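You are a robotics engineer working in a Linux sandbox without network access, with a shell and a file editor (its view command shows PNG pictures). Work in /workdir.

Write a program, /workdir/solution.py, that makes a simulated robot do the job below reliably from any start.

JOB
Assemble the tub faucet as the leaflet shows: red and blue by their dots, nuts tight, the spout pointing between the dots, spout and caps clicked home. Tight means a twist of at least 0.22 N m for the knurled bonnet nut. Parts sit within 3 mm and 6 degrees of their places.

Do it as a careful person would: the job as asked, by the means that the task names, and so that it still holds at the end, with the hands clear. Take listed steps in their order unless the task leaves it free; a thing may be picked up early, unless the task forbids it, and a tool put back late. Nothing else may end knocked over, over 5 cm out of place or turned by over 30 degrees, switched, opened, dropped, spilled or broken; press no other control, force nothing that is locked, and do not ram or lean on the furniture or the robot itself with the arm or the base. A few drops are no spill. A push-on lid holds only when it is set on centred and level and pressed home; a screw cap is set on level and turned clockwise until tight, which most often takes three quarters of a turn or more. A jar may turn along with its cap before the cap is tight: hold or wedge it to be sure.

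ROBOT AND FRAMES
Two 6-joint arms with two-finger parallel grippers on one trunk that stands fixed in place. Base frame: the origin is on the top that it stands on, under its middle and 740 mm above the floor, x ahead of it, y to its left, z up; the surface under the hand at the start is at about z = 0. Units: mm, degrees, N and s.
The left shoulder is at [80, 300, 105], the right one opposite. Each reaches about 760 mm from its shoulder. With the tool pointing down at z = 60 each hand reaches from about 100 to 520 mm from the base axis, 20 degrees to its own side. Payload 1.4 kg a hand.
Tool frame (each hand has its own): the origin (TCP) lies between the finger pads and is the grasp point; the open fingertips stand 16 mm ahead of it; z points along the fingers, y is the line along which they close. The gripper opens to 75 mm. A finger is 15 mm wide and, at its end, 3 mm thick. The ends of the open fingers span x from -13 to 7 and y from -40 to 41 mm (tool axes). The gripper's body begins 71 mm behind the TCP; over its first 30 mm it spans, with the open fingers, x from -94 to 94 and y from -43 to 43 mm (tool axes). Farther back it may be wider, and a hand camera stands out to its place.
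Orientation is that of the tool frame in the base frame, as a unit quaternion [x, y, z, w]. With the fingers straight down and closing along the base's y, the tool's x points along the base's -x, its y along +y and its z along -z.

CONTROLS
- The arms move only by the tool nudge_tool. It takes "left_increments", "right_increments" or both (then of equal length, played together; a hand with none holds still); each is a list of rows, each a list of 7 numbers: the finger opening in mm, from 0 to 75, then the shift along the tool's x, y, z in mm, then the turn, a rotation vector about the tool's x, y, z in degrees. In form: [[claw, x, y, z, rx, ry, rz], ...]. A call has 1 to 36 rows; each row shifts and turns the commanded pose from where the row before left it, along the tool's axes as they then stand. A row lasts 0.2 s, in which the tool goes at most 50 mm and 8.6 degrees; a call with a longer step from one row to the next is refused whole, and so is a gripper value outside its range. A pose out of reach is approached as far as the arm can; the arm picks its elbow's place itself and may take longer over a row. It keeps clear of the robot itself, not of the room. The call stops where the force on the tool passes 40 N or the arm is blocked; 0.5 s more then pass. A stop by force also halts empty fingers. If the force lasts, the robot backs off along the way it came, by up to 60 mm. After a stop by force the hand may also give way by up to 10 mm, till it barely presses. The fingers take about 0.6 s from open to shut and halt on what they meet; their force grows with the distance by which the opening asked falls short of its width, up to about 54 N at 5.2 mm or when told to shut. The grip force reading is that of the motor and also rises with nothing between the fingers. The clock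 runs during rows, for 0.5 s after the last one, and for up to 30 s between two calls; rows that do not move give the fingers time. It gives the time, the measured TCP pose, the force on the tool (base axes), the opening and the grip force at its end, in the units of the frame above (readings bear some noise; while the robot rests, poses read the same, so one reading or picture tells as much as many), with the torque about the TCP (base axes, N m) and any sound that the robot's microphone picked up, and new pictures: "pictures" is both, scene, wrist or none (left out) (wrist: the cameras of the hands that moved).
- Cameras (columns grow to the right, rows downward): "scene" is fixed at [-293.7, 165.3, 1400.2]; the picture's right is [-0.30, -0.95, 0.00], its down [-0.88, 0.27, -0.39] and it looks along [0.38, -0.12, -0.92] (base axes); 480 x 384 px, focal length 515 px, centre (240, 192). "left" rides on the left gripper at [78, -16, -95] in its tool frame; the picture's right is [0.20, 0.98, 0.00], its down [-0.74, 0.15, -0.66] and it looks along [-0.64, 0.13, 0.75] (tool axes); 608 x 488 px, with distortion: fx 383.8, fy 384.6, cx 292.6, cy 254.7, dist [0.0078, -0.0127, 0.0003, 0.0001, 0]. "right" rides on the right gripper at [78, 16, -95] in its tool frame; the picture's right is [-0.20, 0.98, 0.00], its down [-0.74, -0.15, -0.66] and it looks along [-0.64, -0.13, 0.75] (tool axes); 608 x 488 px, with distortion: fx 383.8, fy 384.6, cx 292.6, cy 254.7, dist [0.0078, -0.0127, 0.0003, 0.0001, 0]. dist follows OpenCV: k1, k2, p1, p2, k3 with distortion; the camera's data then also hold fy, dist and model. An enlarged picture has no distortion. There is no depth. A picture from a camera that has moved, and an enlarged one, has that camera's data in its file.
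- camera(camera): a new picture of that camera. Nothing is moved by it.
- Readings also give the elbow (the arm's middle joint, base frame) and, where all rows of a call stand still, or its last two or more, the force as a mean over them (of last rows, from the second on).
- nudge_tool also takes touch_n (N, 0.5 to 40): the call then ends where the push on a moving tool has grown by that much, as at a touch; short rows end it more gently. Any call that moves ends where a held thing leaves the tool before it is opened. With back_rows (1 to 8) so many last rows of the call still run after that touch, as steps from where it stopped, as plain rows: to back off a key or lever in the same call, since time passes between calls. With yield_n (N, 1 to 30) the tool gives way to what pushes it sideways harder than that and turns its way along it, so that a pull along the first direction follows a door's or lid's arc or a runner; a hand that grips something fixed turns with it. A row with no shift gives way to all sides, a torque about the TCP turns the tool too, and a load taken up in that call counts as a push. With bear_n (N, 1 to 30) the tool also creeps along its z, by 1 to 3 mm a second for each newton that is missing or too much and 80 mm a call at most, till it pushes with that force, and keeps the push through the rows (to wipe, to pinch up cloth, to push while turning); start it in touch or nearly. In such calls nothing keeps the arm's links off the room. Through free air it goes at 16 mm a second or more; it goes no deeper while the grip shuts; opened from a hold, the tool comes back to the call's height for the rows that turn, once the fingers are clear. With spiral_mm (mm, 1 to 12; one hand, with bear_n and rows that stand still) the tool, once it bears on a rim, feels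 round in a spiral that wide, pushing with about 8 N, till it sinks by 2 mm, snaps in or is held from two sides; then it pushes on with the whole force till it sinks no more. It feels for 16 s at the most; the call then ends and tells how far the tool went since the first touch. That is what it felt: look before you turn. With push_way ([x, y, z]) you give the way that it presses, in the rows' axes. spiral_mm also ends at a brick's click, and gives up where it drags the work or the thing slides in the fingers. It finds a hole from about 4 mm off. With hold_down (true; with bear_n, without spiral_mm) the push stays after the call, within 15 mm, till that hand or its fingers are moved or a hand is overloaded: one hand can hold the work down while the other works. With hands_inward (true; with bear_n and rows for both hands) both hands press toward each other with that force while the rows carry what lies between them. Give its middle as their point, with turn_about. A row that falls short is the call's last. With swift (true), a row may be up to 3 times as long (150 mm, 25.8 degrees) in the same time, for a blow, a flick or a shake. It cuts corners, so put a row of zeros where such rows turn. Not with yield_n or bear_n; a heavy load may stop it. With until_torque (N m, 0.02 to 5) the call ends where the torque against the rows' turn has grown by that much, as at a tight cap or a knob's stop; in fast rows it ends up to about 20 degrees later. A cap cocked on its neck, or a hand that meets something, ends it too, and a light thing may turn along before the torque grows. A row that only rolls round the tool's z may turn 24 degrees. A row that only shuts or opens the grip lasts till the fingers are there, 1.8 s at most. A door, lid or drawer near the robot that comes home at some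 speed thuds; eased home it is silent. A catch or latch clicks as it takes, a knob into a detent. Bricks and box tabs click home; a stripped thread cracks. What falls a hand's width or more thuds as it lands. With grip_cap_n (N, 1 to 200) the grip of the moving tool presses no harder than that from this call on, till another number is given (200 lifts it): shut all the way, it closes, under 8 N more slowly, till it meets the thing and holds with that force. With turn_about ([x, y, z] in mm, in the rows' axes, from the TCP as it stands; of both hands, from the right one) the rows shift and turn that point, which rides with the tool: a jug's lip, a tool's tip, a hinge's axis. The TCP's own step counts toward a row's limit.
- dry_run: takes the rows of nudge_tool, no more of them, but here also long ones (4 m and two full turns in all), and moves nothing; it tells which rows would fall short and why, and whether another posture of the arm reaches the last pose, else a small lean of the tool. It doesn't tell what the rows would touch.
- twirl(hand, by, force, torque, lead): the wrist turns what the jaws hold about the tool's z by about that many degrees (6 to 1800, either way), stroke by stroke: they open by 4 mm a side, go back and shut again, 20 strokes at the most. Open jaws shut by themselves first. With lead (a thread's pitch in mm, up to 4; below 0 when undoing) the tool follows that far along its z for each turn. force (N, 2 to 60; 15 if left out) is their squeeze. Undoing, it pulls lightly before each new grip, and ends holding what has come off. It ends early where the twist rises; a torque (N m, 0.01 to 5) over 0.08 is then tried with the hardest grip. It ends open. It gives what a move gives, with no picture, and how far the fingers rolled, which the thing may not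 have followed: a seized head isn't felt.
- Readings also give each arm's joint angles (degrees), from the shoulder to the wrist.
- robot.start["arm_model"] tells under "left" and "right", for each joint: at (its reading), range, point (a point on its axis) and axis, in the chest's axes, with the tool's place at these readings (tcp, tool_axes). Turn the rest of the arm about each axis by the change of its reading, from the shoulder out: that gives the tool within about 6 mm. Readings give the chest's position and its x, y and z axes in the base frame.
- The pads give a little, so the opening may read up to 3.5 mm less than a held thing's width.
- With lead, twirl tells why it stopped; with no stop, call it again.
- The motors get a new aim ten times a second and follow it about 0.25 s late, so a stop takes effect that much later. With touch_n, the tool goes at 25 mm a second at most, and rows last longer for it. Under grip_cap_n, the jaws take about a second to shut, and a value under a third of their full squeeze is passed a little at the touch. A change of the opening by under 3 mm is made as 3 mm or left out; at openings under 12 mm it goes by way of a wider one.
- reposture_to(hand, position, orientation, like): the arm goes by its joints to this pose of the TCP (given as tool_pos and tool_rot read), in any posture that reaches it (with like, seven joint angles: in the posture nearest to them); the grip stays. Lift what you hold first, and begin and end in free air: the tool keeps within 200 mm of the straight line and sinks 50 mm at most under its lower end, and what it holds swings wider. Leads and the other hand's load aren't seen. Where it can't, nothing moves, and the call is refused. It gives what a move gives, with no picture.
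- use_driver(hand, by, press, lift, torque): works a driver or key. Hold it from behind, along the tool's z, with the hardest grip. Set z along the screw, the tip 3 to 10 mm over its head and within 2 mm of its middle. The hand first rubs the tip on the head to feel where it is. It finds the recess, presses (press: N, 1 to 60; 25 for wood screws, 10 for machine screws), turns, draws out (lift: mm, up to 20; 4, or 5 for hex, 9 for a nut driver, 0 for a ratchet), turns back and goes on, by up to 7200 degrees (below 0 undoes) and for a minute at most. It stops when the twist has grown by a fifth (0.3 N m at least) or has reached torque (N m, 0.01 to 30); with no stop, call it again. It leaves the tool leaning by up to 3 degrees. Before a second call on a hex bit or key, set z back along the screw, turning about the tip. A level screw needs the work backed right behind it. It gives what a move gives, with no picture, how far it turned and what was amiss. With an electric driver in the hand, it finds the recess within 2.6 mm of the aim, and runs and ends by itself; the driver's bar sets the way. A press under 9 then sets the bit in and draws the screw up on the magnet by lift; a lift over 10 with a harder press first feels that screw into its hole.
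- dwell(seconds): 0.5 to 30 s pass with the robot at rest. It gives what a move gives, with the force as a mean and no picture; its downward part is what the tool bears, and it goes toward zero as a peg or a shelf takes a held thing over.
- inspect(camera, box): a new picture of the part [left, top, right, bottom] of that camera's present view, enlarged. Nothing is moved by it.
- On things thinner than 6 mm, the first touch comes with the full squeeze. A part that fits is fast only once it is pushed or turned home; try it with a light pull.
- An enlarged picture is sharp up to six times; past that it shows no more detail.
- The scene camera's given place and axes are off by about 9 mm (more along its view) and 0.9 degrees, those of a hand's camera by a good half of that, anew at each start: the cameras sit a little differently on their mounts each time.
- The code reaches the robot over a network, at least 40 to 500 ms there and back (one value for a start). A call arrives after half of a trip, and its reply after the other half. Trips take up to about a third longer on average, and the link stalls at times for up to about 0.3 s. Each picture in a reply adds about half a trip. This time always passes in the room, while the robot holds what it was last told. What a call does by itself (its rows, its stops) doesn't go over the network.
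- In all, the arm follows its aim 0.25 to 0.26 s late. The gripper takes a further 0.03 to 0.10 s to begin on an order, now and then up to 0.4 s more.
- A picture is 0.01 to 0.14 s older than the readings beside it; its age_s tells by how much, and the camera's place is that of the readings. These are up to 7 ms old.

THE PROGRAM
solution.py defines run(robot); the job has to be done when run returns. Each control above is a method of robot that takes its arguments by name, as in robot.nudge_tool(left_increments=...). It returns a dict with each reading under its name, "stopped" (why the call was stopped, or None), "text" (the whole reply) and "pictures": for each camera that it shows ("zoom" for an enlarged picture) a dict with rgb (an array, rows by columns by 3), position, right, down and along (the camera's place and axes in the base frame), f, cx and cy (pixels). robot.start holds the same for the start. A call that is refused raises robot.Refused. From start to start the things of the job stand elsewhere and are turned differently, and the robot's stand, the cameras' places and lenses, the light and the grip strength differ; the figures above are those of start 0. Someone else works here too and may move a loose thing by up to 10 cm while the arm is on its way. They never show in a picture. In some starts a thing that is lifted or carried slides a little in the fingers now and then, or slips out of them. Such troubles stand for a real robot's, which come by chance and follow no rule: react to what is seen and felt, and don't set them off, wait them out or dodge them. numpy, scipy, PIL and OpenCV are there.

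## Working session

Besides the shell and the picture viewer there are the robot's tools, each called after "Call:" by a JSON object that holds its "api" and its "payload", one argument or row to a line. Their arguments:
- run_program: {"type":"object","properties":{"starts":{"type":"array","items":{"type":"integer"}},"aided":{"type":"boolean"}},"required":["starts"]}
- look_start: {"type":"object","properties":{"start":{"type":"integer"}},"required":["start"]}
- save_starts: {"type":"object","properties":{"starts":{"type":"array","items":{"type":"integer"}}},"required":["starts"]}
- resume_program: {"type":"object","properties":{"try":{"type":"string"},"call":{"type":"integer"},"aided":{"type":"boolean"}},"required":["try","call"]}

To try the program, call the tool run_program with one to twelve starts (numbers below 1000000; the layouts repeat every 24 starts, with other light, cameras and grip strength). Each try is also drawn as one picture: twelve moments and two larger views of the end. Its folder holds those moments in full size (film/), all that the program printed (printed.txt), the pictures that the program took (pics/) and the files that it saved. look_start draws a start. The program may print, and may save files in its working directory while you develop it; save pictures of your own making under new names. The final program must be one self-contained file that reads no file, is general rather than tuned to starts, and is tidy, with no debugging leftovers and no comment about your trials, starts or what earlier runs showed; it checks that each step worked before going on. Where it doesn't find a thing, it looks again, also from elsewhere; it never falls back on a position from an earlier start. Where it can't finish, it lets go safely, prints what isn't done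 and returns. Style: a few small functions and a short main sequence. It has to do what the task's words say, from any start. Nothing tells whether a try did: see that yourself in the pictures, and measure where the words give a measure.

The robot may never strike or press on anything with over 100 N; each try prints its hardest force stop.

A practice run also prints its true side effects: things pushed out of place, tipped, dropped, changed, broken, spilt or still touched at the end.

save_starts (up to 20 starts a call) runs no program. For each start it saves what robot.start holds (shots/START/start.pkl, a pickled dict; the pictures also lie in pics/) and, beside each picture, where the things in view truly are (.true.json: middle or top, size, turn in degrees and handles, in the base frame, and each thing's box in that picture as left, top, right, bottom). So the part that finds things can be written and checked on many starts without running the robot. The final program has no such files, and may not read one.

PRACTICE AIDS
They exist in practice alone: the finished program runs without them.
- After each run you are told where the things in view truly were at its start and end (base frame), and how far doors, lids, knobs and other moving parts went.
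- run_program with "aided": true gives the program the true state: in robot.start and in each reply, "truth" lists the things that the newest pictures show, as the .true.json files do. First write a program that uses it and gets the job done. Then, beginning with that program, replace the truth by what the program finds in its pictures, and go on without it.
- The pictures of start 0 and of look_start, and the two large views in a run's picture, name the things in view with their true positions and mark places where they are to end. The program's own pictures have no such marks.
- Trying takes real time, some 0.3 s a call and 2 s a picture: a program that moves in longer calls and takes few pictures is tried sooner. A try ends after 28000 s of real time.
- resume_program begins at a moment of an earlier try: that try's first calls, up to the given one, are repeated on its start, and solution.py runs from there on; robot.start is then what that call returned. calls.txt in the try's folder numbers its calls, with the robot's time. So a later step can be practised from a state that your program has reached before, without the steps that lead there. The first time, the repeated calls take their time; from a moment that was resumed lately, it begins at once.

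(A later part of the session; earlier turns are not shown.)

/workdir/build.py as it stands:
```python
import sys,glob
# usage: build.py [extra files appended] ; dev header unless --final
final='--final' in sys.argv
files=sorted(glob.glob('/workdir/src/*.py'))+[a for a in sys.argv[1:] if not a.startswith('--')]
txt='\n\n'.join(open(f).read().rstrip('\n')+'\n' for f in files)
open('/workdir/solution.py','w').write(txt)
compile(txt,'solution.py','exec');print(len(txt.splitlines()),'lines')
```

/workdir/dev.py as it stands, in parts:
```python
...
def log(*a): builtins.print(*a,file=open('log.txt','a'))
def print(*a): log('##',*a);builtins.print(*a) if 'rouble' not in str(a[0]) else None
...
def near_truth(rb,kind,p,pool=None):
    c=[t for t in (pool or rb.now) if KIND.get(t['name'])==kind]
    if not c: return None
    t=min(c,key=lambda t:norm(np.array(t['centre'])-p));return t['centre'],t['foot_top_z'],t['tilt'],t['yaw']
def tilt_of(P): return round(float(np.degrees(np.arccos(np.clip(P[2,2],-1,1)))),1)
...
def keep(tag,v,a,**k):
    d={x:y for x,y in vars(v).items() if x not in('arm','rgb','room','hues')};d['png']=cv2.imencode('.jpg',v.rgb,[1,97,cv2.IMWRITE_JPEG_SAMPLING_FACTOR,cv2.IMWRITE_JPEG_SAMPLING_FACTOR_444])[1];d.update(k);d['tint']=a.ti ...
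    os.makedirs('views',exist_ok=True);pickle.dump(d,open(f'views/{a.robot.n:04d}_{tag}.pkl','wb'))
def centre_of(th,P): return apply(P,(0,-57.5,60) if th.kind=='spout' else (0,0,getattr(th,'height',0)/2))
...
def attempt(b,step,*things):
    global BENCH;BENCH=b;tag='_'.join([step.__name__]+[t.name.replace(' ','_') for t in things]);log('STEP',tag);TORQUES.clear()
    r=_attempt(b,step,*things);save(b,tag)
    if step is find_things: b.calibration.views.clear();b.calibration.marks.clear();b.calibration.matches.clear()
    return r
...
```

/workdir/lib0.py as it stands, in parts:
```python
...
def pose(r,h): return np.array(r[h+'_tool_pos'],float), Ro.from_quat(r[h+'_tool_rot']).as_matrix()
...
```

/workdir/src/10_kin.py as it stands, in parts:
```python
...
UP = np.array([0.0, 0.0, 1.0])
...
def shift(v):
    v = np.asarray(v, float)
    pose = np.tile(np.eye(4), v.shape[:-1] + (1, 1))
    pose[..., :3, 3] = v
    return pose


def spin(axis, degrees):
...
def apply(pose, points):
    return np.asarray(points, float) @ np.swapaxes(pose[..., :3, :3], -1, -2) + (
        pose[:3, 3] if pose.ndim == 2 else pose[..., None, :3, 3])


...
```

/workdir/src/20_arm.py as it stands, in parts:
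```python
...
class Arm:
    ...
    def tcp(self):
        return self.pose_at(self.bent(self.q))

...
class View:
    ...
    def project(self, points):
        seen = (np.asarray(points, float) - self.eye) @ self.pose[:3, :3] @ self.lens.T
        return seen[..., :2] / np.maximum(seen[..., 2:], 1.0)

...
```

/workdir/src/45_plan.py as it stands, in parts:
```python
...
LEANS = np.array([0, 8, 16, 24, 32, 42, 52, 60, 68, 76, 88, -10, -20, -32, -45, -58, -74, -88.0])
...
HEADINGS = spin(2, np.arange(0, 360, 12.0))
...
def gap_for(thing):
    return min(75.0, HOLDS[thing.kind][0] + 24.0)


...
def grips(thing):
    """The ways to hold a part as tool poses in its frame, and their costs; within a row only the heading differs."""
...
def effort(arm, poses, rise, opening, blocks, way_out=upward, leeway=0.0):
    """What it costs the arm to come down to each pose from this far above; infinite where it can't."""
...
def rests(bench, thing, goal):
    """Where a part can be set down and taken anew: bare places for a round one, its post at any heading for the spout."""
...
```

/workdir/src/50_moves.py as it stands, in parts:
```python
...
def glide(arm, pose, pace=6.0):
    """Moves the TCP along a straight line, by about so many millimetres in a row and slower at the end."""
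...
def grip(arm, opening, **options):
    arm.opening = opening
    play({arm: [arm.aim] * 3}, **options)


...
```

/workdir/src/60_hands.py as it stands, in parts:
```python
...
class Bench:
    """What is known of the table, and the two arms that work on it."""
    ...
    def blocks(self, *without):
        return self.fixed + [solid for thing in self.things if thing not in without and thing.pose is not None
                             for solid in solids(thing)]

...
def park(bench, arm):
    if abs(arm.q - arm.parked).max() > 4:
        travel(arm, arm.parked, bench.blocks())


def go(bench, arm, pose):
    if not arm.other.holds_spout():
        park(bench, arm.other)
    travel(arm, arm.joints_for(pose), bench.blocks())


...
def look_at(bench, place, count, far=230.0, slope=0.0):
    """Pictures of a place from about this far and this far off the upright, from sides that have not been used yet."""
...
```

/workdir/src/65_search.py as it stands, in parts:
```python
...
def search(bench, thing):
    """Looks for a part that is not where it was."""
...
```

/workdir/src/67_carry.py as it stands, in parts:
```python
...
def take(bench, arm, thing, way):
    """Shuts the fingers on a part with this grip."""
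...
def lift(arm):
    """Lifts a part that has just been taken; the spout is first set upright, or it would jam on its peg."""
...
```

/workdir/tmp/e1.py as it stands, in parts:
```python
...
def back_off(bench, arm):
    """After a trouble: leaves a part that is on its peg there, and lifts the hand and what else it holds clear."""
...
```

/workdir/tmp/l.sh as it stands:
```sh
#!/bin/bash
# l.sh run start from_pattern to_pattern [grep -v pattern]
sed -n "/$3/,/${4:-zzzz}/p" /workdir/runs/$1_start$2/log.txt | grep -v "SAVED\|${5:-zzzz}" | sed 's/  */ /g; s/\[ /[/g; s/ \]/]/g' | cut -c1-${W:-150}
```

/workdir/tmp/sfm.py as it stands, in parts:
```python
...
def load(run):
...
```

```bash
cd /workdir && W=170 tmp/l.sh 030 42 "STEP put_on_blue_knob" "STEP retire" "looked at" | head -60
```

```text
STEP put_on_blue_knob
 plan blue knob right lean 8.0 at [157.8 -39.2 0.3] relay None
 [543] settle 0.49 moved [0.3 0.9 0.5] 0.0 err [0.1 0.7 0.7] yaw 0.0 19.0
 ! 546 nudge_tool ['stopped in row 7 (right hand): the held thing left the tool; the commanded pose is now the measured one']
## trouble: a move was stopped (stopped in row 7 (right hand): the held thing left the tool; the commanded pose is now the measured one)
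 found kno .31/0 
 plan blue knob right lean 8.0 at [151.6 -45.9 0.4] relay None
 [561] settle 0.46 moved [-0.5 1.3 0.3] 0.0 err [-0.8 1.4 0.7] yaw 0.0 47.0
 [566] inhand 0.50 [149.9 -51.1 69.] tilt 0.1 tcp in part 22.9 w 43.7 err [0.9 -0.1 2.] true tilt 0
 ! 568 nudge_tool ['stopped in row 8 (right hand): the held thing left the tool; the commanded pose is now the measured one']
## trouble: a move was stopped (stopped in row 8 (right hand): the held thing left the tool; the commanded pose is now the measured one)
 found kno .25/0 
 plan blue knob right lean 8.0 at [244.1 -115.5 0.5] relay None
 [583] settle 0.40 moved [4.1 0.5 1.5] 0.0 err [4.2 0.9 -3.] yaw 0.0 87.0
 [594] inhand 0.35 [241.3 -115.6 70.7] tilt 0.8 tcp in part 23.8 w 43.7 err [2.3 0.4 -0.3] true tilt 114
 [597] inhand 0.44 [346.5 -233.8 163.6] tilt 2.0 tcp in part 22.0 w 43.7 err [0.5 0.2 -0.4] true tilt 116
 sight [331.4 -219.3 87.4] moved [-0.6 -0.4] aside [15.1 -14.8] rated [0.55, 0.38, 0.28, 0.17, 0.09]
 [609] bear 7 [330.9 -220. 136.2] miss [-0.5 -0.7 2.5] F [2.3, 0.3, 9.1] -0.08 w 43.7
 [609] enter False depth -5.9 [330.9 -220. 136.2] miss [-0.5 -0.7 48.7] F [2.3, 0.3, 9.1] -0.08 w 43.7
 [611] inhand 0.38 [330. -221. 156.7] tilt 1.1 tcp in part 21.2 w 43.7 err [-1. -1. 1.7] true tilt 118
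 [623] bear 7 [329.9 -219.6 136.1] miss [0.8 0.6 1.9] F [-2.4, -1.0, 7.0] 0.02 w 43.7
 [623] enter False depth -5.5 [329.9 -219.6 136.1] miss [0.8 0.6 48.6] F [-2.4, -1.0, 7.0] 0.02 w 43.7
 [625] inhand 0.47 [330.2 -219.6 157.2] tilt 1.9 tcp in part 21.0 w 43.7 err [-0.8 -0.6 1.2] true tilt 118
 [637] bear 7 [334.1 -217.8 136.7] miss [0.3 0.5 2.6] F [2.9, 0.0, 9.1] -0.01 w 43.7
 [637] enter False depth -6.4 [334.1 -217.8 136.7] miss [0.3 0.5 49.3] F [2.9, 0.0, 9.1] -0.01 w 43.7
 [639] inhand 0.43 [334.8 -219.1 156.5] tilt 2.1 tcp in part 21.2 w 43.7 err [-1.2 -2.1 1.5] true tilt 118
 [651] bear 7 [332.2 -222.1 136.6] miss [-0.2 -0.4 2.4] F [2.8, 1.3, 8.8] 0.03 w 43.7
 [651] enter False depth -6.3 [332.2 -222.1 136.6] miss [-0.2 -0.4 49.2] F [2.8, 1.3, 8.8] 0.03 w 43.7
 [653] inhand 0.45 [332.1 -221.9 157.4] tilt 0.7 tcp in part 20.8 w 43.7 err [-1.9 -1.9 1.4] true tilt 119
 [665] bear 7 [331.3 -216.1 136.] miss [0.8 0.9 1.9] F [-1.8, 0.1, 7.7] 0.01 w 43.7
 [665] enter False depth -5.5 [331.3 -216.1 136.] miss [0.8 0.9 48.6] F [-1.8, 0.1, 7.7] 0.01 w 43.7
 [667] inhand 0.39 [330.7 -216.2 156.7] tilt 0.6 tcp in part 20.0 w 43.7 err [-1.3 -0.2 2.7] true tilt 120
 [679] bear 7 [316.3 -227.8 128.8] miss [-10.5 -6.7 -5.9] F [0.7, -0.6, 1.8] 0.01 w 43.7
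 [680] bear 12 [309.8 -229.5 119.8] miss [-17. -8.3 -7.5] F [-1.4, -2.7, 5.9] -0.05 w 43.7
 [680] enter False depth 10.9 [309.8 -229.5 119.8] miss [-17. -8.3 32.4] F [-1.4, -2.7, 5.9] -0.05 w 43.7
 [682] inhand 0.44 [318.4 -227.3 152.4] tilt 4.5 tcp in part 20.9 w 43.7 err [-1.6 -0.3 1.4] true tilt 124
 [693] bear 7 [336.2 -218.4 136.3] miss [0.2 -0.9 2.4] F [3.1, 0.9, 9.2] -0.05 w 43.7
 [693] enter False depth -6.0 [336.2 -218.4 136.3] miss [0.2 -0.9 48.8] F [3.1, 0.9, 9.2] -0.05 w 43.7
 [695] inhand 0.48 [336.1 -219. 155.8] tilt 1.1 tcp in part 20.9 w 43.7 err [-0.9 -1. 1.8] true tilt 119
 [706] bear 7 [330.5 -221.3 136.8] miss [0.7 1.9 2.5] F [2.0, -0.1, 9.4] 0.03 w 43.7
 [706] enter False depth -6.5 [330.5 -221.3 136.8] miss [0.7 1.9 49.3] F [2.0, -0.1, 9.4] 0.03 w 43.7
 [708] inhand 0.45 [330.4 -220.2 156.9] tilt 1.1 tcp in part 20.7 w 43.7 err [-1.6 -0.2 1.9] true tilt 119
 [720] bear 7 [333.8 -214.4 136.2] miss [0.7 1. 2.1] F [2.0, -0.2, 12.4] 0.03 w 43.7
 [720] enter False depth -6.3 [333.8 -214.4 136.2] miss [0.7 1. 48.8] F [2.0, -0.2, 12.4] 0.03 w 43.7
 [722] inhand 0.51 [334.2 -213.9 156.5] tilt 0.6 tcp in part 20.8 w 43.7 err [-1.8 0.1 1.5] true tilt 119
 [734] bear 7 [326.1 -217.2 136.3] miss [-1.4 0.4 2.3] F [1.7, 0.1, 9.2] 0.01 w 43.7
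 [734] enter False depth -6.0 [326.1 -217.2 136.3] miss [-1.4 0.4 48.9] F [1.7, 0.1, 9.2] 0.01 w 43.7
 [736] inhand 0.45 [328.2 -215.1 158.4] tilt 1.5 tcp in part 20.7 w 43.7 err [-1.8 -0.1 1.4] true tilt 119
 [748] bear 7 [336.8 -220.8 135.9] miss [1.4 0.2 2.3] F [3.4, -0.5, 10.4] -0.04 w 43.7
 [748] enter False depth -5.8 [336.8 -220.8 135.9] miss [1.4 0.2 48.5] F [3.4, -0.5, 10.4] -0.04 w 43.7
 [750] inhand 0.50 [337.4 -220.6 157.5] tilt 1.0 tcp in part 21.0 w 43.7 err [-1.6 -0.6 1.5] true tilt 120
## trouble: the blue knob does not go onto its peg
 [760] inhand 0.46 [195.1 -169.9 245.9] tilt 47.5 tcp in part 21.4 w 43.7 err [0.1 -1.9 0.9] true tilt 104
 [764] inhand 0.50 [329. -198.5 163.6] tilt 0.7 tcp in part 21.5 w 43.7 err [-1. -0.5 0.6] true tilt 121
 sight [331.4 -218.9 87.4] moved [-0.6 0.] aside [-3. 20.3] rated [0.65, 0.14, 0.64, 0.34, 0.29]
 [773] bear 7 [330.8 -218.3 136.4] miss [-0.6 0.6 3.] F [1.6, 2.4, 8.2] -0.02 w 43.7
 [773] enter False depth -6.1 [330.8 -218.3 136.4] miss [-0.6 0.6 49.] F [1.6, 2.4, 8.2] -0.02 w 43.7
 [775] inhand 0.48 [329.5 -219.8 154.9] tilt 0.7 tcp in part 21.6 w 43.7 err [-1.5 -0.8 0.9] true tilt 121
 [786] bear 7 [332.3 -221.1 136.3] miss [-0.5 -0.1 2.3] F [1.6, 0.7, 8.4] -0.03 w 43.7
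 [786] enter False depth -5.9 [332.3 -221.1 136.3] miss [-0.5 -0.1 48.9] F [1.6, 0.7, 8.4] -0.03 w 43.7
```

```bash
cd /workdir && cat > tmp/drops.py <<'E'
import glob,re
for f in sorted(glob.glob('/workdir/runs/0[2-9]*/log.txt')):
    L=open(f).read().split('\n');step=None;out=[]
    for i,l in enumerate(L):
        if l.startswith('STEP'): step=l[5:]
        if 'left the tool' in l and l.lstrip().startswith('!'):
            prev=[x for x in L[:i] if x.startswith('  [')][-1]
            nxt=[x for x in L[i:] if 'inhand' in x][:1]
            pl=[x for x in L[i:] if 'plan' in x][:1]
            out.append(f"   {step} call {l.split()[1]} {re.search(r'row (\d+)',l)[0]} after {re.sub(' +',' ',prev)[:46]} -> {re.search(r'at (\[.*?\])',pl[0])[1] if pl else ''} {re.search(r'true tilt \d+',nxt[0])[0] if nxt and 'true tilt' in nxt[0] else ''}")
    n=sum(' plan ' in l for l in L)
    if n>2: print(f.split('/')[-2],'picks',n,*out,sep='\n' if 0 else ' ') if not out else print(f.split('/')[-2],'picks',n,'\n'+'\n'.join(out))
E
python3 tmp/drops.py
```

```text
022_start0 picks 9
022_start11 picks 10 
   put_on_red_cover call 500 row 5 after  [499] inhand 0.56 [ 355.4 -243.3 77.2] tilt 1 -> [ 372.6 -255.7   -0.4] true tilt 0
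   put_on_red_knob call 581 row 10 after  [573] settle 0.33 moved [-3.8 2.5 -0.1] 0.0 e -> [ 411.4 -488.8    0.2] true tilt 0
022_start13 picks 13
022_start7 picks 14
022_start9 picks 13 
   put_on_blue_nut call 309 row 13 after  [308] inhand 0.65 [218.5 -48.2 62.6] tilt 0.7 -> [164.4 -25.   -0. ] true tilt 0
024_start0 picks 19 
   put_on_red_cover call 549 row 10 after  [548] inhand 0.55 [ 477.8 -267.9 68.7] tilt 0 -> [474.7 -97.    0.5] true tilt 1
024_start11 picks 14
024_start20 picks 10
024_start23 picks 18
024_start3 picks 14
024_start5 picks 14
024_start9 picks 10 
   put_on_blue_cover call 458 row 10 after  [454] settle 0.14 moved [0.8 0.9 0.9] 0.0 err -> [ 164.7 -226.8    0.3] true tilt 0
026_start0 picks 14 
   put_on_blue_nut call 289 row 10 after  [283] settle 0.62 moved [-1.5 -0.1 -0.5] 0.0  -> [ 391.2 -242.7    1.9] true tilt 1
   put_on_spout call 862 row 28 after  [859] bear 38 [259.2 9.3 59.4] miss [ 2.4 -4. ->  true tilt 90
026_start1 picks 14
026_start2 picks 14
026_start22 picks 25 
   put_on_blue_cartridge call 106 row 11 after  [101] settle 0.49 moved [-2.8 3. -0.6] -0.0 e -> [425.2 242.3   9.5] true tilt 90
   put_on_blue_cartridge call 187 row 7 after  [179] settle 0.48 moved [-2.6 1.3 -0.7] -0.0  -> [406.7 242.6   9.6] true tilt 90
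026_start23 picks 14
026_start5 picks 15
026_start6 picks 17 
   put_on_blue_nut call 282 row 12 after  [281] inhand 0.67 [269. 160.3 62.8] tilt 0.4  -> [290.6 202.6   1.8] true tilt 0
026_start8 picks 14
027_start0 picks 15 
   put_on_red_nut call 118 row 10 after  [109] settle 0.60 moved [-1. -0.1 0. ] 0.0 er -> [ 395.5 -220.3    2.4] true tilt 1
027_start10 picks 15 
   put_on_red_nut call 124 row 9 after  [118] settle 0.65 moved [-1.1 0. -1.2] 0.0 er -> [ 408.1 -201.3   -0.7] true tilt 1
027_start12 picks 15
027_start14 picks 13
027_start21 picks 11
027_start23 picks 16
027_start4 picks 14
027_start8 picks 14
028_start47 picks 4 
   put_on_spout call 145 row 23 after  [139] settle 0.61 moved [ 3.7 -2.4 -0.2] -0.5 -> [460.7 155.4  59.2] true tilt 2
029_start20 picks 5
029_start47 picks 4
029_start56 picks 5 
   put_on_spout call 129 row 7 after  [120] settle 0.45 moved [-0.8 -1.3 -0.2] -0.5 -> [671.2 423.8  20.7] true tilt 2
029_start8 picks 4
030_start39 picks 14
030_start40 picks 15 
   put_on_blue_cover call 505 row 6 after  [503] inhand 0.56 [341. -49. 69.8] tilt 0.5 t -> [402.2 -63.7  -0.8] true tilt 0
030_start41 picks 15 
   put_on_red_nut call 129 row 6 after  [124] settle 0.51 moved [ 0.2 -0. -0.4] 0.0 e -> [ 279.3 -222.2    0.2] true tilt 0
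   put_on_red_cover call 472 row 9 after  [464] settle 0.35 moved [-1.2 -0.5 -0.5] 0.0  -> [ 440.8 -339.8   -0.5] true tilt 1
030_start42 picks 10 
   put_on_blue_knob call 546 row 7 after  [543] settle 0.49 moved [0.3 0.9 0.5] 0.0 err -> [151.6 -45.9   0.4] true tilt 0
   put_on_blue_knob call 568 row 8 after  [566] inhand 0.50 [149.9 -51.1 69. ] tilt 0.1 -> [ 244.1 -115.5    0.5] true tilt 114
030_start43 picks 18
030_start44 picks 13
030_start45 picks 16
030_start46 picks 26 
   put_on_blue_nut call 453 row 9 after  [443] settle 0.55 moved [-1.5 1.6 -1.2] 0.0 e -> [ 218.9 -210.4   -0.4] true tilt 0
   put_on_flange call 878 row 17 after  [876] inhand 0.68 [ 508.5 -354.9 52.2] tilt 0 -> [415.6 -40.1   0.4] true tilt 1
   put_on_button call 1128 row 10 after  [1126] inhand 0.59 [209.2 283. 60.1] tilt 0.8 -> [513.  318.9   0.2] true tilt 88
030_start80 picks 15
```

```bash
cd /workdir && W=190 tmp/l.sh 030 43 "STEP put_on_button" "STEP retire" "looked at" | head -30; head -12 runs/030_start43/log.txt | cut -c1-220; W=190 tmp/l.sh 030 46 "STEP put_on_button" "STEP retire" "looked at" | head -20
```

```text
STEP put_on_button
 plan button left lean 16.0 at [436.3 229.1 -0.3] relay None
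 [767] settle 0.00 moved [-0.6 -0.6 -0.] 0.0 err [61.7 14.5 -0.8] yaw 0.0 -174.0
## trouble: the button is no longer where it was
 found but .08/636 
 plan button right lean 42.0 at [514. -406.7 -0.1] relay None
 [859] settle 0.00 moved [-0.6 0.5 -0.] 0.0 
## trouble: the button is no longer where it was
 found but .10/273 
 plan button left lean -32.0 at [168.1 393.1 0.] relay None
 [951] settle 0.00 moved [0.6 -0.8 0.] 0.0 
## trouble: the button is no longer where it was
## trouble: the button is not to be found
 found but .18/271 
 plan button left lean -32.0 at [148.6 365.1 0.] relay None
 [1064] settle 0.00 moved [-0.9 0.4 -0.] 0.0 
## trouble: the button is no longer where it was
## trouble: the button is not to be found
 found but .17/432 
 plan button left lean -32.0 at [0.3 430.6 0.] relay None
 [1182] settle 0.00 moved [-0.5 -0.2 0.] 0.0 
## trouble: the button is no longer where it was
STEP retire
STEP find_things
 found car .48/1 car .29/2 nut .37/2 nut .44/1 cov .27/2 cov .23/2 kno .25/1 kno .30/1 cap .45/2 cap .39/1 fla .44/1 spo .36/3 but .23/3 hol .34/3 pla .44/2 
  [24] looked at [408.6 513.   95.1] ['l290', 'l288', 'l291']
  [52] looked at [ 262.9 -280.1   10. ] ['l288', 'l288']
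 found car .45/1 car .33/1 nut .46/1 nut .39/1 cov .30/2 cov .28/1 kno .35/1 kno .25/2 cap .47/1 cap .39/1 fla .43/2 spo .43/2 but .21/1 hol .40/2 pla .44/1 
SAVED find_things 52 t 192.1 cpu 14 MB 274
STEP put_on_red_cartridge
 plan red cartridge left lean 8.0 at [462.2 306.1   1.1] relay None
  [55] settle 0.63 moved [-0.   0.1 -1.1] 0.0 err [-0.9  0.3 -0.5] yaw 0.0 146.0
  [66] inhand 0.70 [452.7 306.9  99.7] tilt 0.3 tcp in part 55.3 w 6.5 err [-0.3  1.9  0.7] true tilt 0
  [69] inhand 0.72 [329.8 322.  122.2] tilt 0.5 tcp in part 55.9 w 6.5 err [-0.2  1.   0.2] true tilt 0
  sight [317.7 306.7  50.4] moved [-0.1  0.6] aside [12.  16.3] rated [0.45, 0.17, 0.18, 0.16, 0.17]
STEP put_on_button
 plan button left lean -20.0 at [191. 278.6 0.1] relay None
 [1115] settle 0.32 moved [-0.1 0.1 -0.1] 0.0 err [-1. -0.3 -0.5] yaw 0.0 25.0
 [1126] inhand 0.59 [209.2 283. 60.1] tilt 0.8 tcp in part 18.8 w 15.7 err [0.2 1. 0.1] true tilt 0
 ! 1128 nudge_tool ['stopped in row 10 (left hand): the held thing left the tool; the commanded pose is now the measured one']
## trouble: a move was stopped (stopped in row 10 (left hand): the held thing left the tool; the commanded pose is now the measured one)
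 found but .17/3 
 plan button left lean 24.0 at [513. 318.9 0.2] relay None
 [1150] settle 0.21 moved [1.2 -0.8 -0.2] 0.0 err [4.1 -0.9 0.6] yaw 0.0 -72.0
 [1158] inhand 0.51 [494.4 317.6 60.] tilt 1.7 tcp in part 19.5 w 15.5 err [5.4 -0.4 -1.] true tilt 88
 [1161] inhand 0.54 [297.4 153.7 200.5] tilt 0.9 tcp in part 20.2 w 15.5 err [4.4 -2.3 -1.5] true tilt 85
 sight [297.7 153.2 169.8] moved [0.5 0.4] aside [0.3 0.9] rated [0.38, 0.1, 0.18, 0.14, 0.16]
 [1169] bear 7 [298.3 150.6 175.9] miss [0.5 -2.6 1.3] F [1.0, -0.3, 7.8] 0.03 w 15.5
 [1169] enter False depth 1.5 [298.3 150.6 175.9] miss [0.5 -2.6 6.1] F [1.0, -0.3, 7.8] 0.03 w 15.5
 [1171] inhand 0.58 [299.5 151.8 194.2] tilt 0.6 tcp in part 20.7 w 15.5 err [5.5 -2.2 -1.8] true tilt 84
 [1181] bear 7 [295.9 153.9 176.1] miss [0.4 -0.5 1.5] F [1.4, -1.1, 8.2] -0.03 w 15.5
 [1181] enter False depth 1.2 [295.9 153.9 176.1] miss [0.4 -0.5 6.3] F [1.4, -1.1, 8.2] -0.03 w 15.5
 [1183] inhand 0.59 [295.7 155.1 193.7] tilt 0.8 tcp in part 20.9 w 15.5 err [5.7 -1.9 -2.3] true tilt 84
 [1194] bear 7 [300.6 151.4 175.4] miss [0.7 -0.6 1.4] F [1.6, -0.2, 8.0] 0.08 w 15.5
 [1194] enter False depth 1.9 [300.6 151.4 175.4] miss [0.7 -0.6 5.6] F [1.6, -0.2, 8.0] 0.08 w 15.5
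```

```bash
cd /workdir && cat tmp/v1.py tmp/mont.py; ls runs/030_start43/views | sed -n '/0767/,+8p'; python3 - <<'E'
import pickle,glob
last=None
for f in sorted(glob.glob('/workdir/runs/030_start43/views/*.pkl')):
    d=pickle.load(open(f,'rb'))
    for t in d['truth']:
        if t['name']=='diverter button' and t['centre']!=last: last=t['centre'];print(f[-25:],t)
E
python3 tmp/v1.py $(ls runs/030_start43/views/* | sed -n '/0767/,+5p')
```

```text
exec(open('/workdir/tmp/base_dev.py').read())
ims=[]
for f in sys.argv[1:]:
    v=V2(f);v.room[:]=True;im=draw(v,SHAPES[v.kind],v.part) if hasattr(v,'part') else v.rgb[...,::-1].copy();cv2.putText(im,f.split('runs/')[-1].replace('views/',''),(5,15),0,.5,(255,255,255),2);ims.append(im)
while len(ims)%3: ims.append(ims[0]*0)
cv2.imwrite('/workdir/tmp/a.png',cv2.resize(np.vstack([np.hstack(ims[k:k+3]) for k in range(0,len(ims),3)]),None,fx=.8,fy=.8,interpolation=cv2.INTER_AREA))
import cv2,numpy as np,sys,glob
def mont(ims,cols,out,sc=1.0):
    ims=[cv2.resize(i,None,fx=sc,fy=sc,interpolation=cv2.INTER_AREA if sc<1 else cv2.INTER_CUBIC) for i in ims]
    H=max(i.shape[0] for i in ims);W=max(i.shape[1] for i in ims)
    ims=[cv2.copyMakeBorder(i,0,H-i.shape[0],0,W-i.shape[1],0) for i in ims]
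    while len(ims)%cols: ims.append(np.zeros_like(ims[0]))
    cv2.imwrite(out,np.vstack([np.hstack(ims[i:i+cols]) for i in range(0,len(ims),cols)]))
if __name__=='__main__':
    ims=[]
    for f in sys.argv[3:]:
        im=cv2.imread(f);cv2.putText(im,f.split('/')[-1][:-4],(4,18),0,0.6,(0,255,255),2);ims.append(im)
    mont(ims,int(sys.argv[1]),'/workdir/tmp/a.png',float(sys.argv[2]))
0767_rest_button.pkl
0779_look0.pkl
0779_look1.pkl
0779_look2.pkl
0786_look0.pkl
0786_look1.pkl
0786_look2.pkl
0791_look0.pkl
0791_look1.pkl
rt43/views/0024_look0.pkl {'name': 'diverter button', 'centre': [436.0, 228.0, 9.0], 'size': [17.0, 17.0, 17.0], 'yaw': -173.0, 'tilt': 0, 'foot_top_z': [0.0, 17.0]}
iews/0767_rest_button.pkl {'name': 'diverter button', 'centre': [374.0, 214.0, 9.0], 'size': [17.0, 17.0, 17.0], 'yaw': -174.0, 'tilt': 0, 'foot_top_z': [0.0, 17.0]}
```

View /workdir/tmp/a.png

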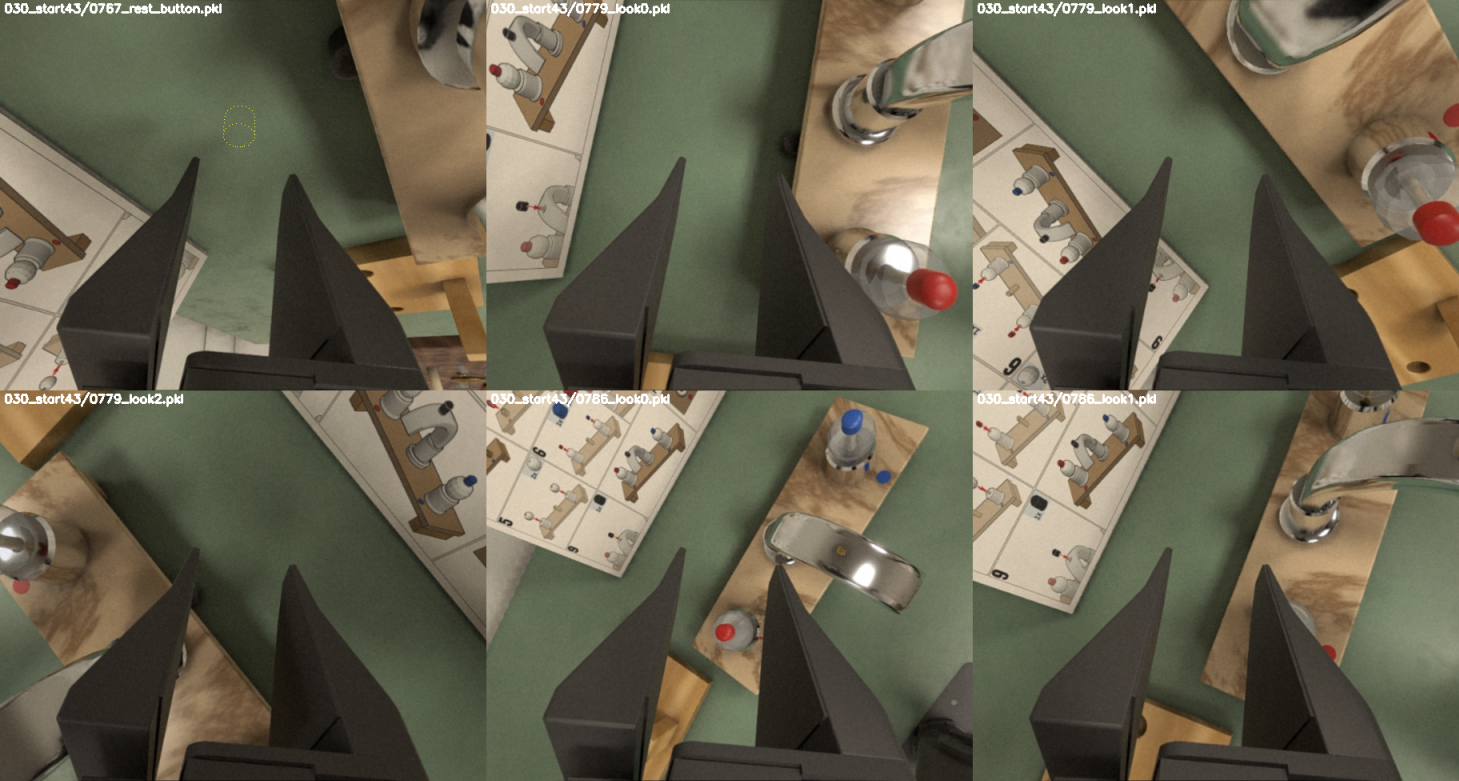

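```bash
cd /workdir && W=175 tmp/l.sh 030 46 "STEP put_on_blue_cartridge" "STEP put_on_red_nut" "looked at\|bear" | cut -c1-170| head -70
```

```text
STEP put_on_blue_cartridge
 plan blue cartridge left lean 115.0 at [133.5 401.8 10.8] relay None
 [85] settle 0.51 moved [2.3 0.7 -0.6] 0.0 err [2.7 0.8 -0.8] yaw 16.1 -74.0
 [92] inhand 0.61 [148.2 437.4 69.9] tilt 91.8 tcp in part 54.9 w 6.9 err [3.2 1.4 -0.1] true tilt 91
 [94] inhand 0.70 [407.6 239.4 69.9] tilt 90.3 tcp in part 54.8 w 6.8 err [1.6 -0.6 -0.1] true tilt 90
 left cartridge [438.2 238.7 11.] 90.0 truth ([436.0, 238.0, 11.0], [-2.0, 23.0], 90, 90.0)
 plan blue cartridge left lean 90.0 at [397.7 238.7 11.] relay None
 [103] settle 0.59 moved [-1.8 -0.7 -1.1] -0.0 err [0.4 0.1 -1.1] yaw 90.1 90.0
 [112] inhand 0.58 [439.3 238.1 68.4] tilt 96.5 tcp in part 57.5 w 6.6 err [0.3 -0.9 -4.6] true tilt 89
 [114] inhand 0.68 [432. 251.1 71.3] tilt 89.7 tcp in part 57.6 w 6.6 err [3. 0.1 -2.7] true tilt 83
 left cartridge [440.2 239.3 11.] 0.0 truth ([439.0, 244.0, 11.0], [-3.0, 25.0], 90, -90.0)
 plan blue cartridge left lean 90.0 at [399.7 239.3 11.] relay None
 [123] settle 0.51 moved [-2.2 4.7 -0.8] -0.0 err [-1. -0.3 -0.8] yaw -0.4 -90.0
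 [134] inhand 0.61 [442.1 242.7 67.6] tilt 92.6 tcp in part 42.5 w 6.7 err [0.1 -0.3 -1.4] true tilt 90
 [136] inhand 0.63 [435.5 241.9 70.9] tilt 90.2 tcp in part 42.4 w 6.7 err [0.5 -0.1 -1.1] true tilt 88
 left cartridge [440.3 240.8 11.] 0.0 truth ([442.0, 242.0, 11.0], [-4.0, 26.0], 90, -91.0)
 plan blue cartridge left lean 90.0 at [399.8 240.8 11.] relay None
 [145] settle 0.49 moved [0.6 1.4 -0.7] -0.0 err [-1.1 -0.3 -0.7] yaw -0.8 -91.0
 [150] inhand 0.62 [445.2 241.6 68.8] tilt 92.3 tcp in part 43.9 w 6.7 err [0.2 -0.4 -1.2] true tilt 90
 [152] inhand 0.64 [436.9 242.7 71.6] tilt 90.3 tcp in part 43.8 w 6.7 err [1.9 -0.3 -0.4] true tilt 88
 left cartridge [438.7 243. 11.] 0.0 truth ([437.0, 243.0, 11.0], [-4.0, 26.0], 90, -90.0)
## trouble: no hand can bring the blue cartridge to its place
 plan blue cartridge left lean 90.0 at [398.2 243. 11.] relay None
 [165] settle 0.49 moved [-2.4 -0.6 -0.6] -0.0 err [-0.8 -0.9 -0.6] yaw -0.3 -90.0
 [176] inhand 0.57 [438.5 240.5 67.3] tilt 92.1 tcp in part 45.5 w 6.7 err [0.5 -0.5 -0.7] true tilt 90
 [178] inhand 0.62 [435.2 241.7 71.] tilt 90.1 tcp in part 45.5 w 6.7 err [2.2 -0.3 -1.] true tilt 88
 left cartridge [438.3 241.2 11.] 0.0 truth ([437.0, 243.0, 11.0], [-4.0, 26.0], 90, -90.0)
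 plan blue cartridge left lean 90.0 at [397.8 241.2 11.] relay None
 [187] settle 0.50 moved [-2.9 1.9 -0.6] 0.0 err [-1.6 0.1 -0.6] yaw 0.0 -90.0
 [195] inhand 0.53 [440.1 241.1 70.8] tilt 89.4 tcp in part 43.0 w 6.7 err [0.1 -0.9 -0.2] true tilt 89
 [197] inhand 0.60 [438.6 239.8 68.] tilt 92.3 tcp in part 42.5 w 6.7 err [-0.4 -0.2 -2.] true tilt 90
 left cartridge [436.8 240.4 11.] 0.0 truth ([434.0, 241.0, 11.0], [-5.0, 26.0], 90, -90.0)
 plan blue cartridge left lean 90.0 at [396.3 240.4 11.] relay None
 [206] settle 0.48 moved [-3. 0.8 -0.6] 0.0 err [-0.2 0.1 -0.6] yaw 0.0 -90.0
 [212] inhand 0.58 [436.8 239.5 68.6] tilt 91.6 tcp in part 43.8 w 6.7 err [0.8 -1.5 -0.4] true tilt 89
 [214] inhand 0.62 [435.9 241.5 70.8] tilt 90.6 tcp in part 43.7 w 6.7 err [1.9 0.5 -1.2] true tilt 88
 left cartridge [436.3 241. 11.] 0.0 truth ([434.0, 242.0, 11.0], [-4.0, 27.0], 90, -90.0)
 plan blue cartridge left lean 90.0 at [395.8 241. 11.] relay None
 [223] settle 0.55 moved [-1.7 0.8 -1.1] -0.0 err [0.6 -0.3 -1.1] yaw -0.2 -90.0
 [234] inhand 0.57 [436.2 241.5 65.8] tilt 96.4 tcp in part 56.9 w 6.7 err [0.2 0.5 -4.2] true tilt 89
 [236] inhand 0.69 [370.6 263.5 70.4] tilt 89.6 tcp in part 56.9 w 6.7 err [1.6 -0.5 -2.6] true tilt 83
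 left cartridge [377.2 238.9 11.] -90.0 truth ([375.0, 238.0, 11.0], [-4.0, 26.0], 90, -88.0)
## trouble: no hand can bring the blue cartridge to its place
 plan blue cartridge left lean 76.0 at [336.7 238.9 11.] relay None
 [248] settle 0.50 moved [-3. -2.2 -0.5] 0.0 err [-0.8 0.2 -0.5] yaw -87.9 -88.0
 [256] inhand 0.58 [391.3 237.3 66.7] tilt 94.7 tcp in part 45.6 w 7.0 err [0.3 0.3 -3.3] true tilt 90
 [261] inhand 0.66 [161. 105.1 121.4] tilt 0.9 tcp in part 45.8 w 7.0 err [0. -1.9 3.4] true tilt 4
 sight [180.2 99.9 50.8] moved [1.1 -1.7] aside [-18. 2.8] rated [0.3, 0.26, 0.19, 0.28, 0.33]
 [273] enter True depth 4.9 [178.4 100.5 61.2] miss [-1.8 0.6 10.4] F [1.0, -1.5, 4.9] -0.02 w 6.7
 left cartridge [179.1 101.7 91.3] 176.8 truth ([179.0, 102.0, 91.0], [50.0, 132.0], 2, -163.0)
 on_peg 1 [0.48, 2.79]
STEP put_on_red_nut
```

```bash
cd /workdir && W=150 tmp/l.sh 030 46 "STEP put_on_spout" "STEP put_on_button" "looked at" | head -64
```

```text
STEP put_on_spout
 plan spout left lean 8.0 at [363.1 429.4 18.6] relay None
 [926] settle 0.57 moved [2.5 0.6 -0.] 0.4 err [1.2 0.8 -1.5] yaw -78.8 -78.0
 lifted [310.1 419. 115.4] -78.8 0.5 w 33.1 ([309.0, 419.0, 116.0], [55.0, 177.0], 0, -78.0) ([307.0, 419.0, 44.0], [0.0, 87.0], 0, -79.0)
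 [946] inhand 0.38 [300.2 139.6 159.3] tilt 3.5 tcp in part 53.7 w 33.1 err [1.2 1.6 2.3] true tilt 6 yaw 177.4 177.0
 sight [292. 83.7 58.9] moved [-1.3 0.5] aside [2.6 -4.1] rated [0.34, 0.26, 0.28, 0.32, 0.18]
 [952] bear 7 [290.7 84.5 86.6] miss [-1.3 0.8 2.1] F [0.7, -2.5, 5.2] 0.03 w 33.2
 [952] enter False depth 0.7 [290.7 84.5 86.6] miss [-1.3 0.8 27.6] F [0.7, -2.5, 5.2] 0.03 w 33.2
 [966] inhand 0.38 [294. 139.7 149.7] tilt 1.4 tcp in part 53.1 w 33.2 err [-0. 0.7 2.7] true tilt 3 yaw 177.1 177.0
 [977] bear 7 [292.8 85.5 71.1] miss [1.1 -0.7 -11.5] F [4.2, -2.5, -1.2] -0.05 w 33.2
 [988] inhand 0.38 [297.2 142.6 130.] tilt 1.7 tcp in part 54.7 w 33.2 err [1.2 0.6 3.] true tilt 2 yaw 176.8 177.0
 [988] enter True depth 17.8 [292.3 85.9 69.5] miss [0.5 -0.3 10.6] F [4.2, -2.5, -1.2] -0.05 w 33.2
 [997] bear 6 [292.7 85.8 59.5] miss [1. -0.4 -2.1] F [1.2, -0.2, 0.1] 0.06 w 33.2
 [998] bear 6 [293.3 85.7 58.1] miss [1.5 -0.5 0.1] F [1.8, -0.4, 5.5] -0.01 w 33.2
 [999] bear 6 [293.2 85.4 58.] miss [1.4 -0.8 1.4] F [1.1, -1.1, 5.7] 0.03 w 33.2
 [1000] bear 10 [292.8 85.3 56.8] miss [1. -0.9 0.3] F [2.1, -1.1, 11.4] 0.02 w 33.2
 [1001] bear 10 [293.6 85.9 56.4] miss [1.8 -0.3 1.1] F [1.0, -0.4, 12.1] -0.01 w 33.2
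 [1002] bear 15 [292.6 85.2 55.9] miss [0.9 -1. 1.] F [2.3, -0.7, 16.3] -0.01 w 33.2
 [1003] bear 19 [292.1 84.6 55.5] miss [0.3 -1.5 1.1] F [1.8, -0.3, 19.2] 0.0 w 33.2
 [1004] bear 24 [292. 85. 54.3] miss [0.2 -1.2 0.2] F [1.7, 0.2, 22.7] 0.03 w 33.2
 [1005] bear 24 [291.5 86.5 53.1] miss [-0.2 0.3 0.4] F [2.4, 0.7, 23.2] 0.02 w 33.2
 [1006] bear 24 [292.2 85.4 53.1] miss [0.5 -0.8 1.5] F [0.1, 2.1, 23.7] -0.01 w 33.2
 [1007] bear 28 [291.3 85.8 52.8] miss [-0.5 -0.4 1.2] F [3.2, 0.4, 28.0] 0.01 w 33.3
 [1008] bear 33 [290.5 85.5 48.9] miss [-1.2 -0.7 -2.4] F [1.3, 2.5, 30.1] 0.01 w 33.3
## trouble: the spout does not go home
## a look is left out: the right arm finds no free way
 [1019] inhand 0.41 [295.5 136.9 161.4] tilt 1.8 tcp in part 52.9 w 33.3 err [0.5 0.9 2.4] true tilt 3 yaw 177.4 177.0
 sight [293.8 83.6 58.3] moved [0.5 0.5] aside [0.9 -5.1] rated [0.39, 0.37, 0.32, 0.26, 0.19]
 [1024] bear 7 [294. 84.2 71.9] miss [0.2 0.6 -10.2] F [3.9, -1.0, -1.7] 0.02 w 33.5
 [1035] inhand 0.33 [297.9 141.3 131.9] tilt 3.7 tcp in part 54.5 w 33.5 err [0.9 0.3 2.9] true tilt 1 yaw 177.7 177.0
 [1035] enter True depth 16.4 [292. 85.7 70.4] miss [-1.8 2. 12.1] F [3.9, -1.0, -1.7] 0.02 w 33.5
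 [1044] bear 6 [294.2 86.9 57.5] miss [0.4 3.3 -2.9] F [-0.3, 1.2, 1.6] 0.01 w 33.4
 [1045] bear 6 [293.4 85.9 58.2] miss [-0.4 2.2 2.2] F [2.8, -0.8, 4.8] -0.04 w 33.4
 [1046] bear 10 [293. 85.3 56.] miss [-0.7 1.6 -0.7] F [-0.3, 1.9, 8.7] 0.0 w 33.4
 [1047] bear 10 [293.2 85.9 56.6] miss [-0.6 2.3 2.1] F [1.7, 0.2, 12.0] -0.01 w 33.4
 [1048] bear 15 [293.2 85.7 56.] miss [-0.5 2. 0.8] F [0.4, 0.9, 15.0] 0.0 w 33.4
 [1049] bear 20 [292.9 85.3 55.5] miss [-0.9 1.6 1.] F [2.3, 0.5, 21.1] 0.0 w 33.4
 [1050] bear 24 [292.5 85. 53.1] miss [-1.2 1.3 -0.9] F [-1.4, 2.8, 25.7] -0.03 w 33.4
 [1051] bear 24 [292.9 85.1 54.9] miss [-0.9 1.4 3.3] F [1.6, 1.5, 22.6] 0.02 w 33.4
 [1052] bear 28 [290.9 85.9 49.8] miss [-2.9 2.2 -3.6] F [1.9, 1.4, 27.5] 0.02 w 33.4
## trouble: the spout does not go home
 [1067] inhand 0.40 [295.7 137.7 162.6] tilt 1.6 tcp in part 52.9 w 33.4 err [0.7 0.7 2.6] true tilt 4 yaw 178.1 176.0
 sight [293.6 83.1 57.4] moved [0.3 -0.1] aside [-0.3 -4.3] rated [0.35, 0.32, 0.28, 0.25, 0.2]
 [1088] inhand 0.36 [299.4 139.4 139.4] tilt 2.6 tcp in part 54.1 w 33.4 err [1.4 -0.6 1.4] true tilt 2 yaw 175.3 174.0
 [1088] enter True depth 8.7 [293.8 84.7 77.1] miss [0.3 1.6 19.7] F [-0.6, 1.7, -4.3] -0.03 w 33.4
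 [1097] bear 6 [294.1 84.8 58.1] miss [0.6 1.8 -3.1] F [-1.2, 2.7, 1.5] -0.06 w 33.4
 [1098] bear 6 [293.9 84.1 58.5] miss [0.4 1. 1.9] F [4.3, -0.8, 5.7] 0.01 w 33.4
 [1099] bear 10 [293.8 84. 57.6] miss [0.3 1. 0.6] F [0.8, 1.3, 8.8] 0.0 w 33.4
 [1100] bear 15 [293.5 83.7 56.6] miss [-0. 0.6 0.5] F [1.5, -0.2, 14.5] -0.05 w 33.4
 [1101] bear 20 [293.5 83.5 56.] miss [-0. 0.4 0.9] F [2.1, -0.3, 19.8] 0.1 w 33.4
 [1102] bear 24 [293.3 82.7 55.6] miss [-0.2 -0.4 1.2] F [0.9, 0.6, 22.7] 0.05 w 33.4
 [1103] bear 29 [292. 83.9 53.2] miss [-1.5 0.8 -0.9] F [1.4, 2.2, 27.2] 0.07 w 33.4
 [1104] bear 29 [292.1 83.9 53.3] miss [-1.5 0.8 1.5] F [1.7, 0.8, 27.8] 0.04 w 33.4
 [1105] bear 33 [291.5 83.3 49.8] miss [-2. 0.3 -2.] F [1.0, 2.6, 31.2] 0.07 w 33.4
 [1106] bear 33 [292.2 82.7 52.8] miss [-1.4 -0.3 4.5] F [4.9, 1.0, 31.6] 0.2 w 33.4
 ! 1107 nudge_tool ['heard: snap']
 [1107] bear 38 [291.9 81.5 48.9] miss [-1.6 -1.5 -2.4] F [2.3, 6.5, 32.3] -0.13 w 33.8
 left spout [296.5 140.6 117.8] 176.8 truth ([298.0, 141.0, 118.0], [57.0, 178.0], 0, 176.0)
STEP put_on_button
```

```bash
cd /workdir
cat > exp_tumble.py <<'E'
AIM=[None]
_look=look
def look(arm):
    v=_look(arm)
    if AIM[0] is not None:
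        x,y=v.project(AIM[0]);x=int(np.clip(x,102,505));y=int(np.clip(y,82,405))
        p=arm.robot.inspect(camera=arm.hand,box=[x-101,y-81,x+101,y+81])['pictures']['zoom']
        v.zoom={k:w for k,w in p.items() if k!='rgb'};v.zoom['png']=cv2.imencode('.jpg',p['rgb'],[1,97,cv2.IMWRITE_JPEG_SAMPLING_FACTOR,cv2.IMWRITE_JPEG_SAMPLING_FACTOR_444])[1];v.zoom['box']=(x,y)
    return v
def tumble(b,th):
    rng=np.random.default_rng(int(b.robot.t*10))
    poses,_=grips(th);E=np.array([effort(a,th.pose@poses,50,gap_for(th),b.blocks(),slanting) for a in b.arms])-abs(LEANS)[:,None]/4
    h,r,k=np.unravel_index(E.argmin(),E.shape);a=b.arms[h];start=th.pose;park(b,a.other);take(b,a,th,poses[r,k]);lift(a)
    want=rng.uniform(55,150);lam=np.clip(LEANS[r]-np.sign(LEANS[r])*want,-100,100);spots=rests(b,th,None)
    for z in range(30,150,10):
        P=(shift(z*UP)@spots[:,None]@HEADINGS@spin(1,180-lam)).reshape(-1,4,4);e=effort(a,P,20,75,b.blocks())
        if e.min()<8: break
    go(b,a,shift(20*UP)@P[e.argmin()]);glide(a,P[e.argmin()]);at=centre_of(th,a.tcp()@th.hold);tl=tilt_of(a.tcp()@th.hold);grip(a,75.);a.held=None;glide(a,shift(20*UP)@a.tcp());park(b,a)
    b.robot.camera(camera='scene');t=near_truth(b.robot,th.kind,at)
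    if t is None or norm((t[0]-at)[:2])>120: look_at(b,at*[1,1,0],1,370);t=near_truth(b.robot,th.kind,at)
    log('DROP',th.kind,'from',at,tl,'->',t);AIM[0]=np.array(t[0]);th.pose=shift(AIM[0]*[1,1,0]);del b.eyes[1:]
    V=look_at(b,AIM[0],4,230,50)+look_at(b,AIM[0],1,230,0);AIM[0]=None
    for k,v in enumerate(V): keep(f'fall{k}_'+th.name.replace(' ','_'),v,v.arm,kind=th.kind,colour=th.colour,at=t[0])
def _run(robot):
    b=Bench(robot);attempt(b,find_things)
    for k in (6,7,12,8,9,2,4,3,5):
        try: tumble(b,b.parts[k])
        except (Trouble,robot.Refused,TypeError) as e:
            log('##',e);AIM[0]=None
            for a in b.arms:
                with contextlib.suppress(Trouble): back_off(b,a);grip(a,75.);a.held=None
    look_at(b,apply(b.plate.pose,(100,0,20)),3,290,70);look_at(b,apply(b.holder.pose,(0,0,20)),2,370,60)
    attempt(b,retire)
E
python3 build.py dev.py exp_tumble.py
```

```text
2087 lines
```

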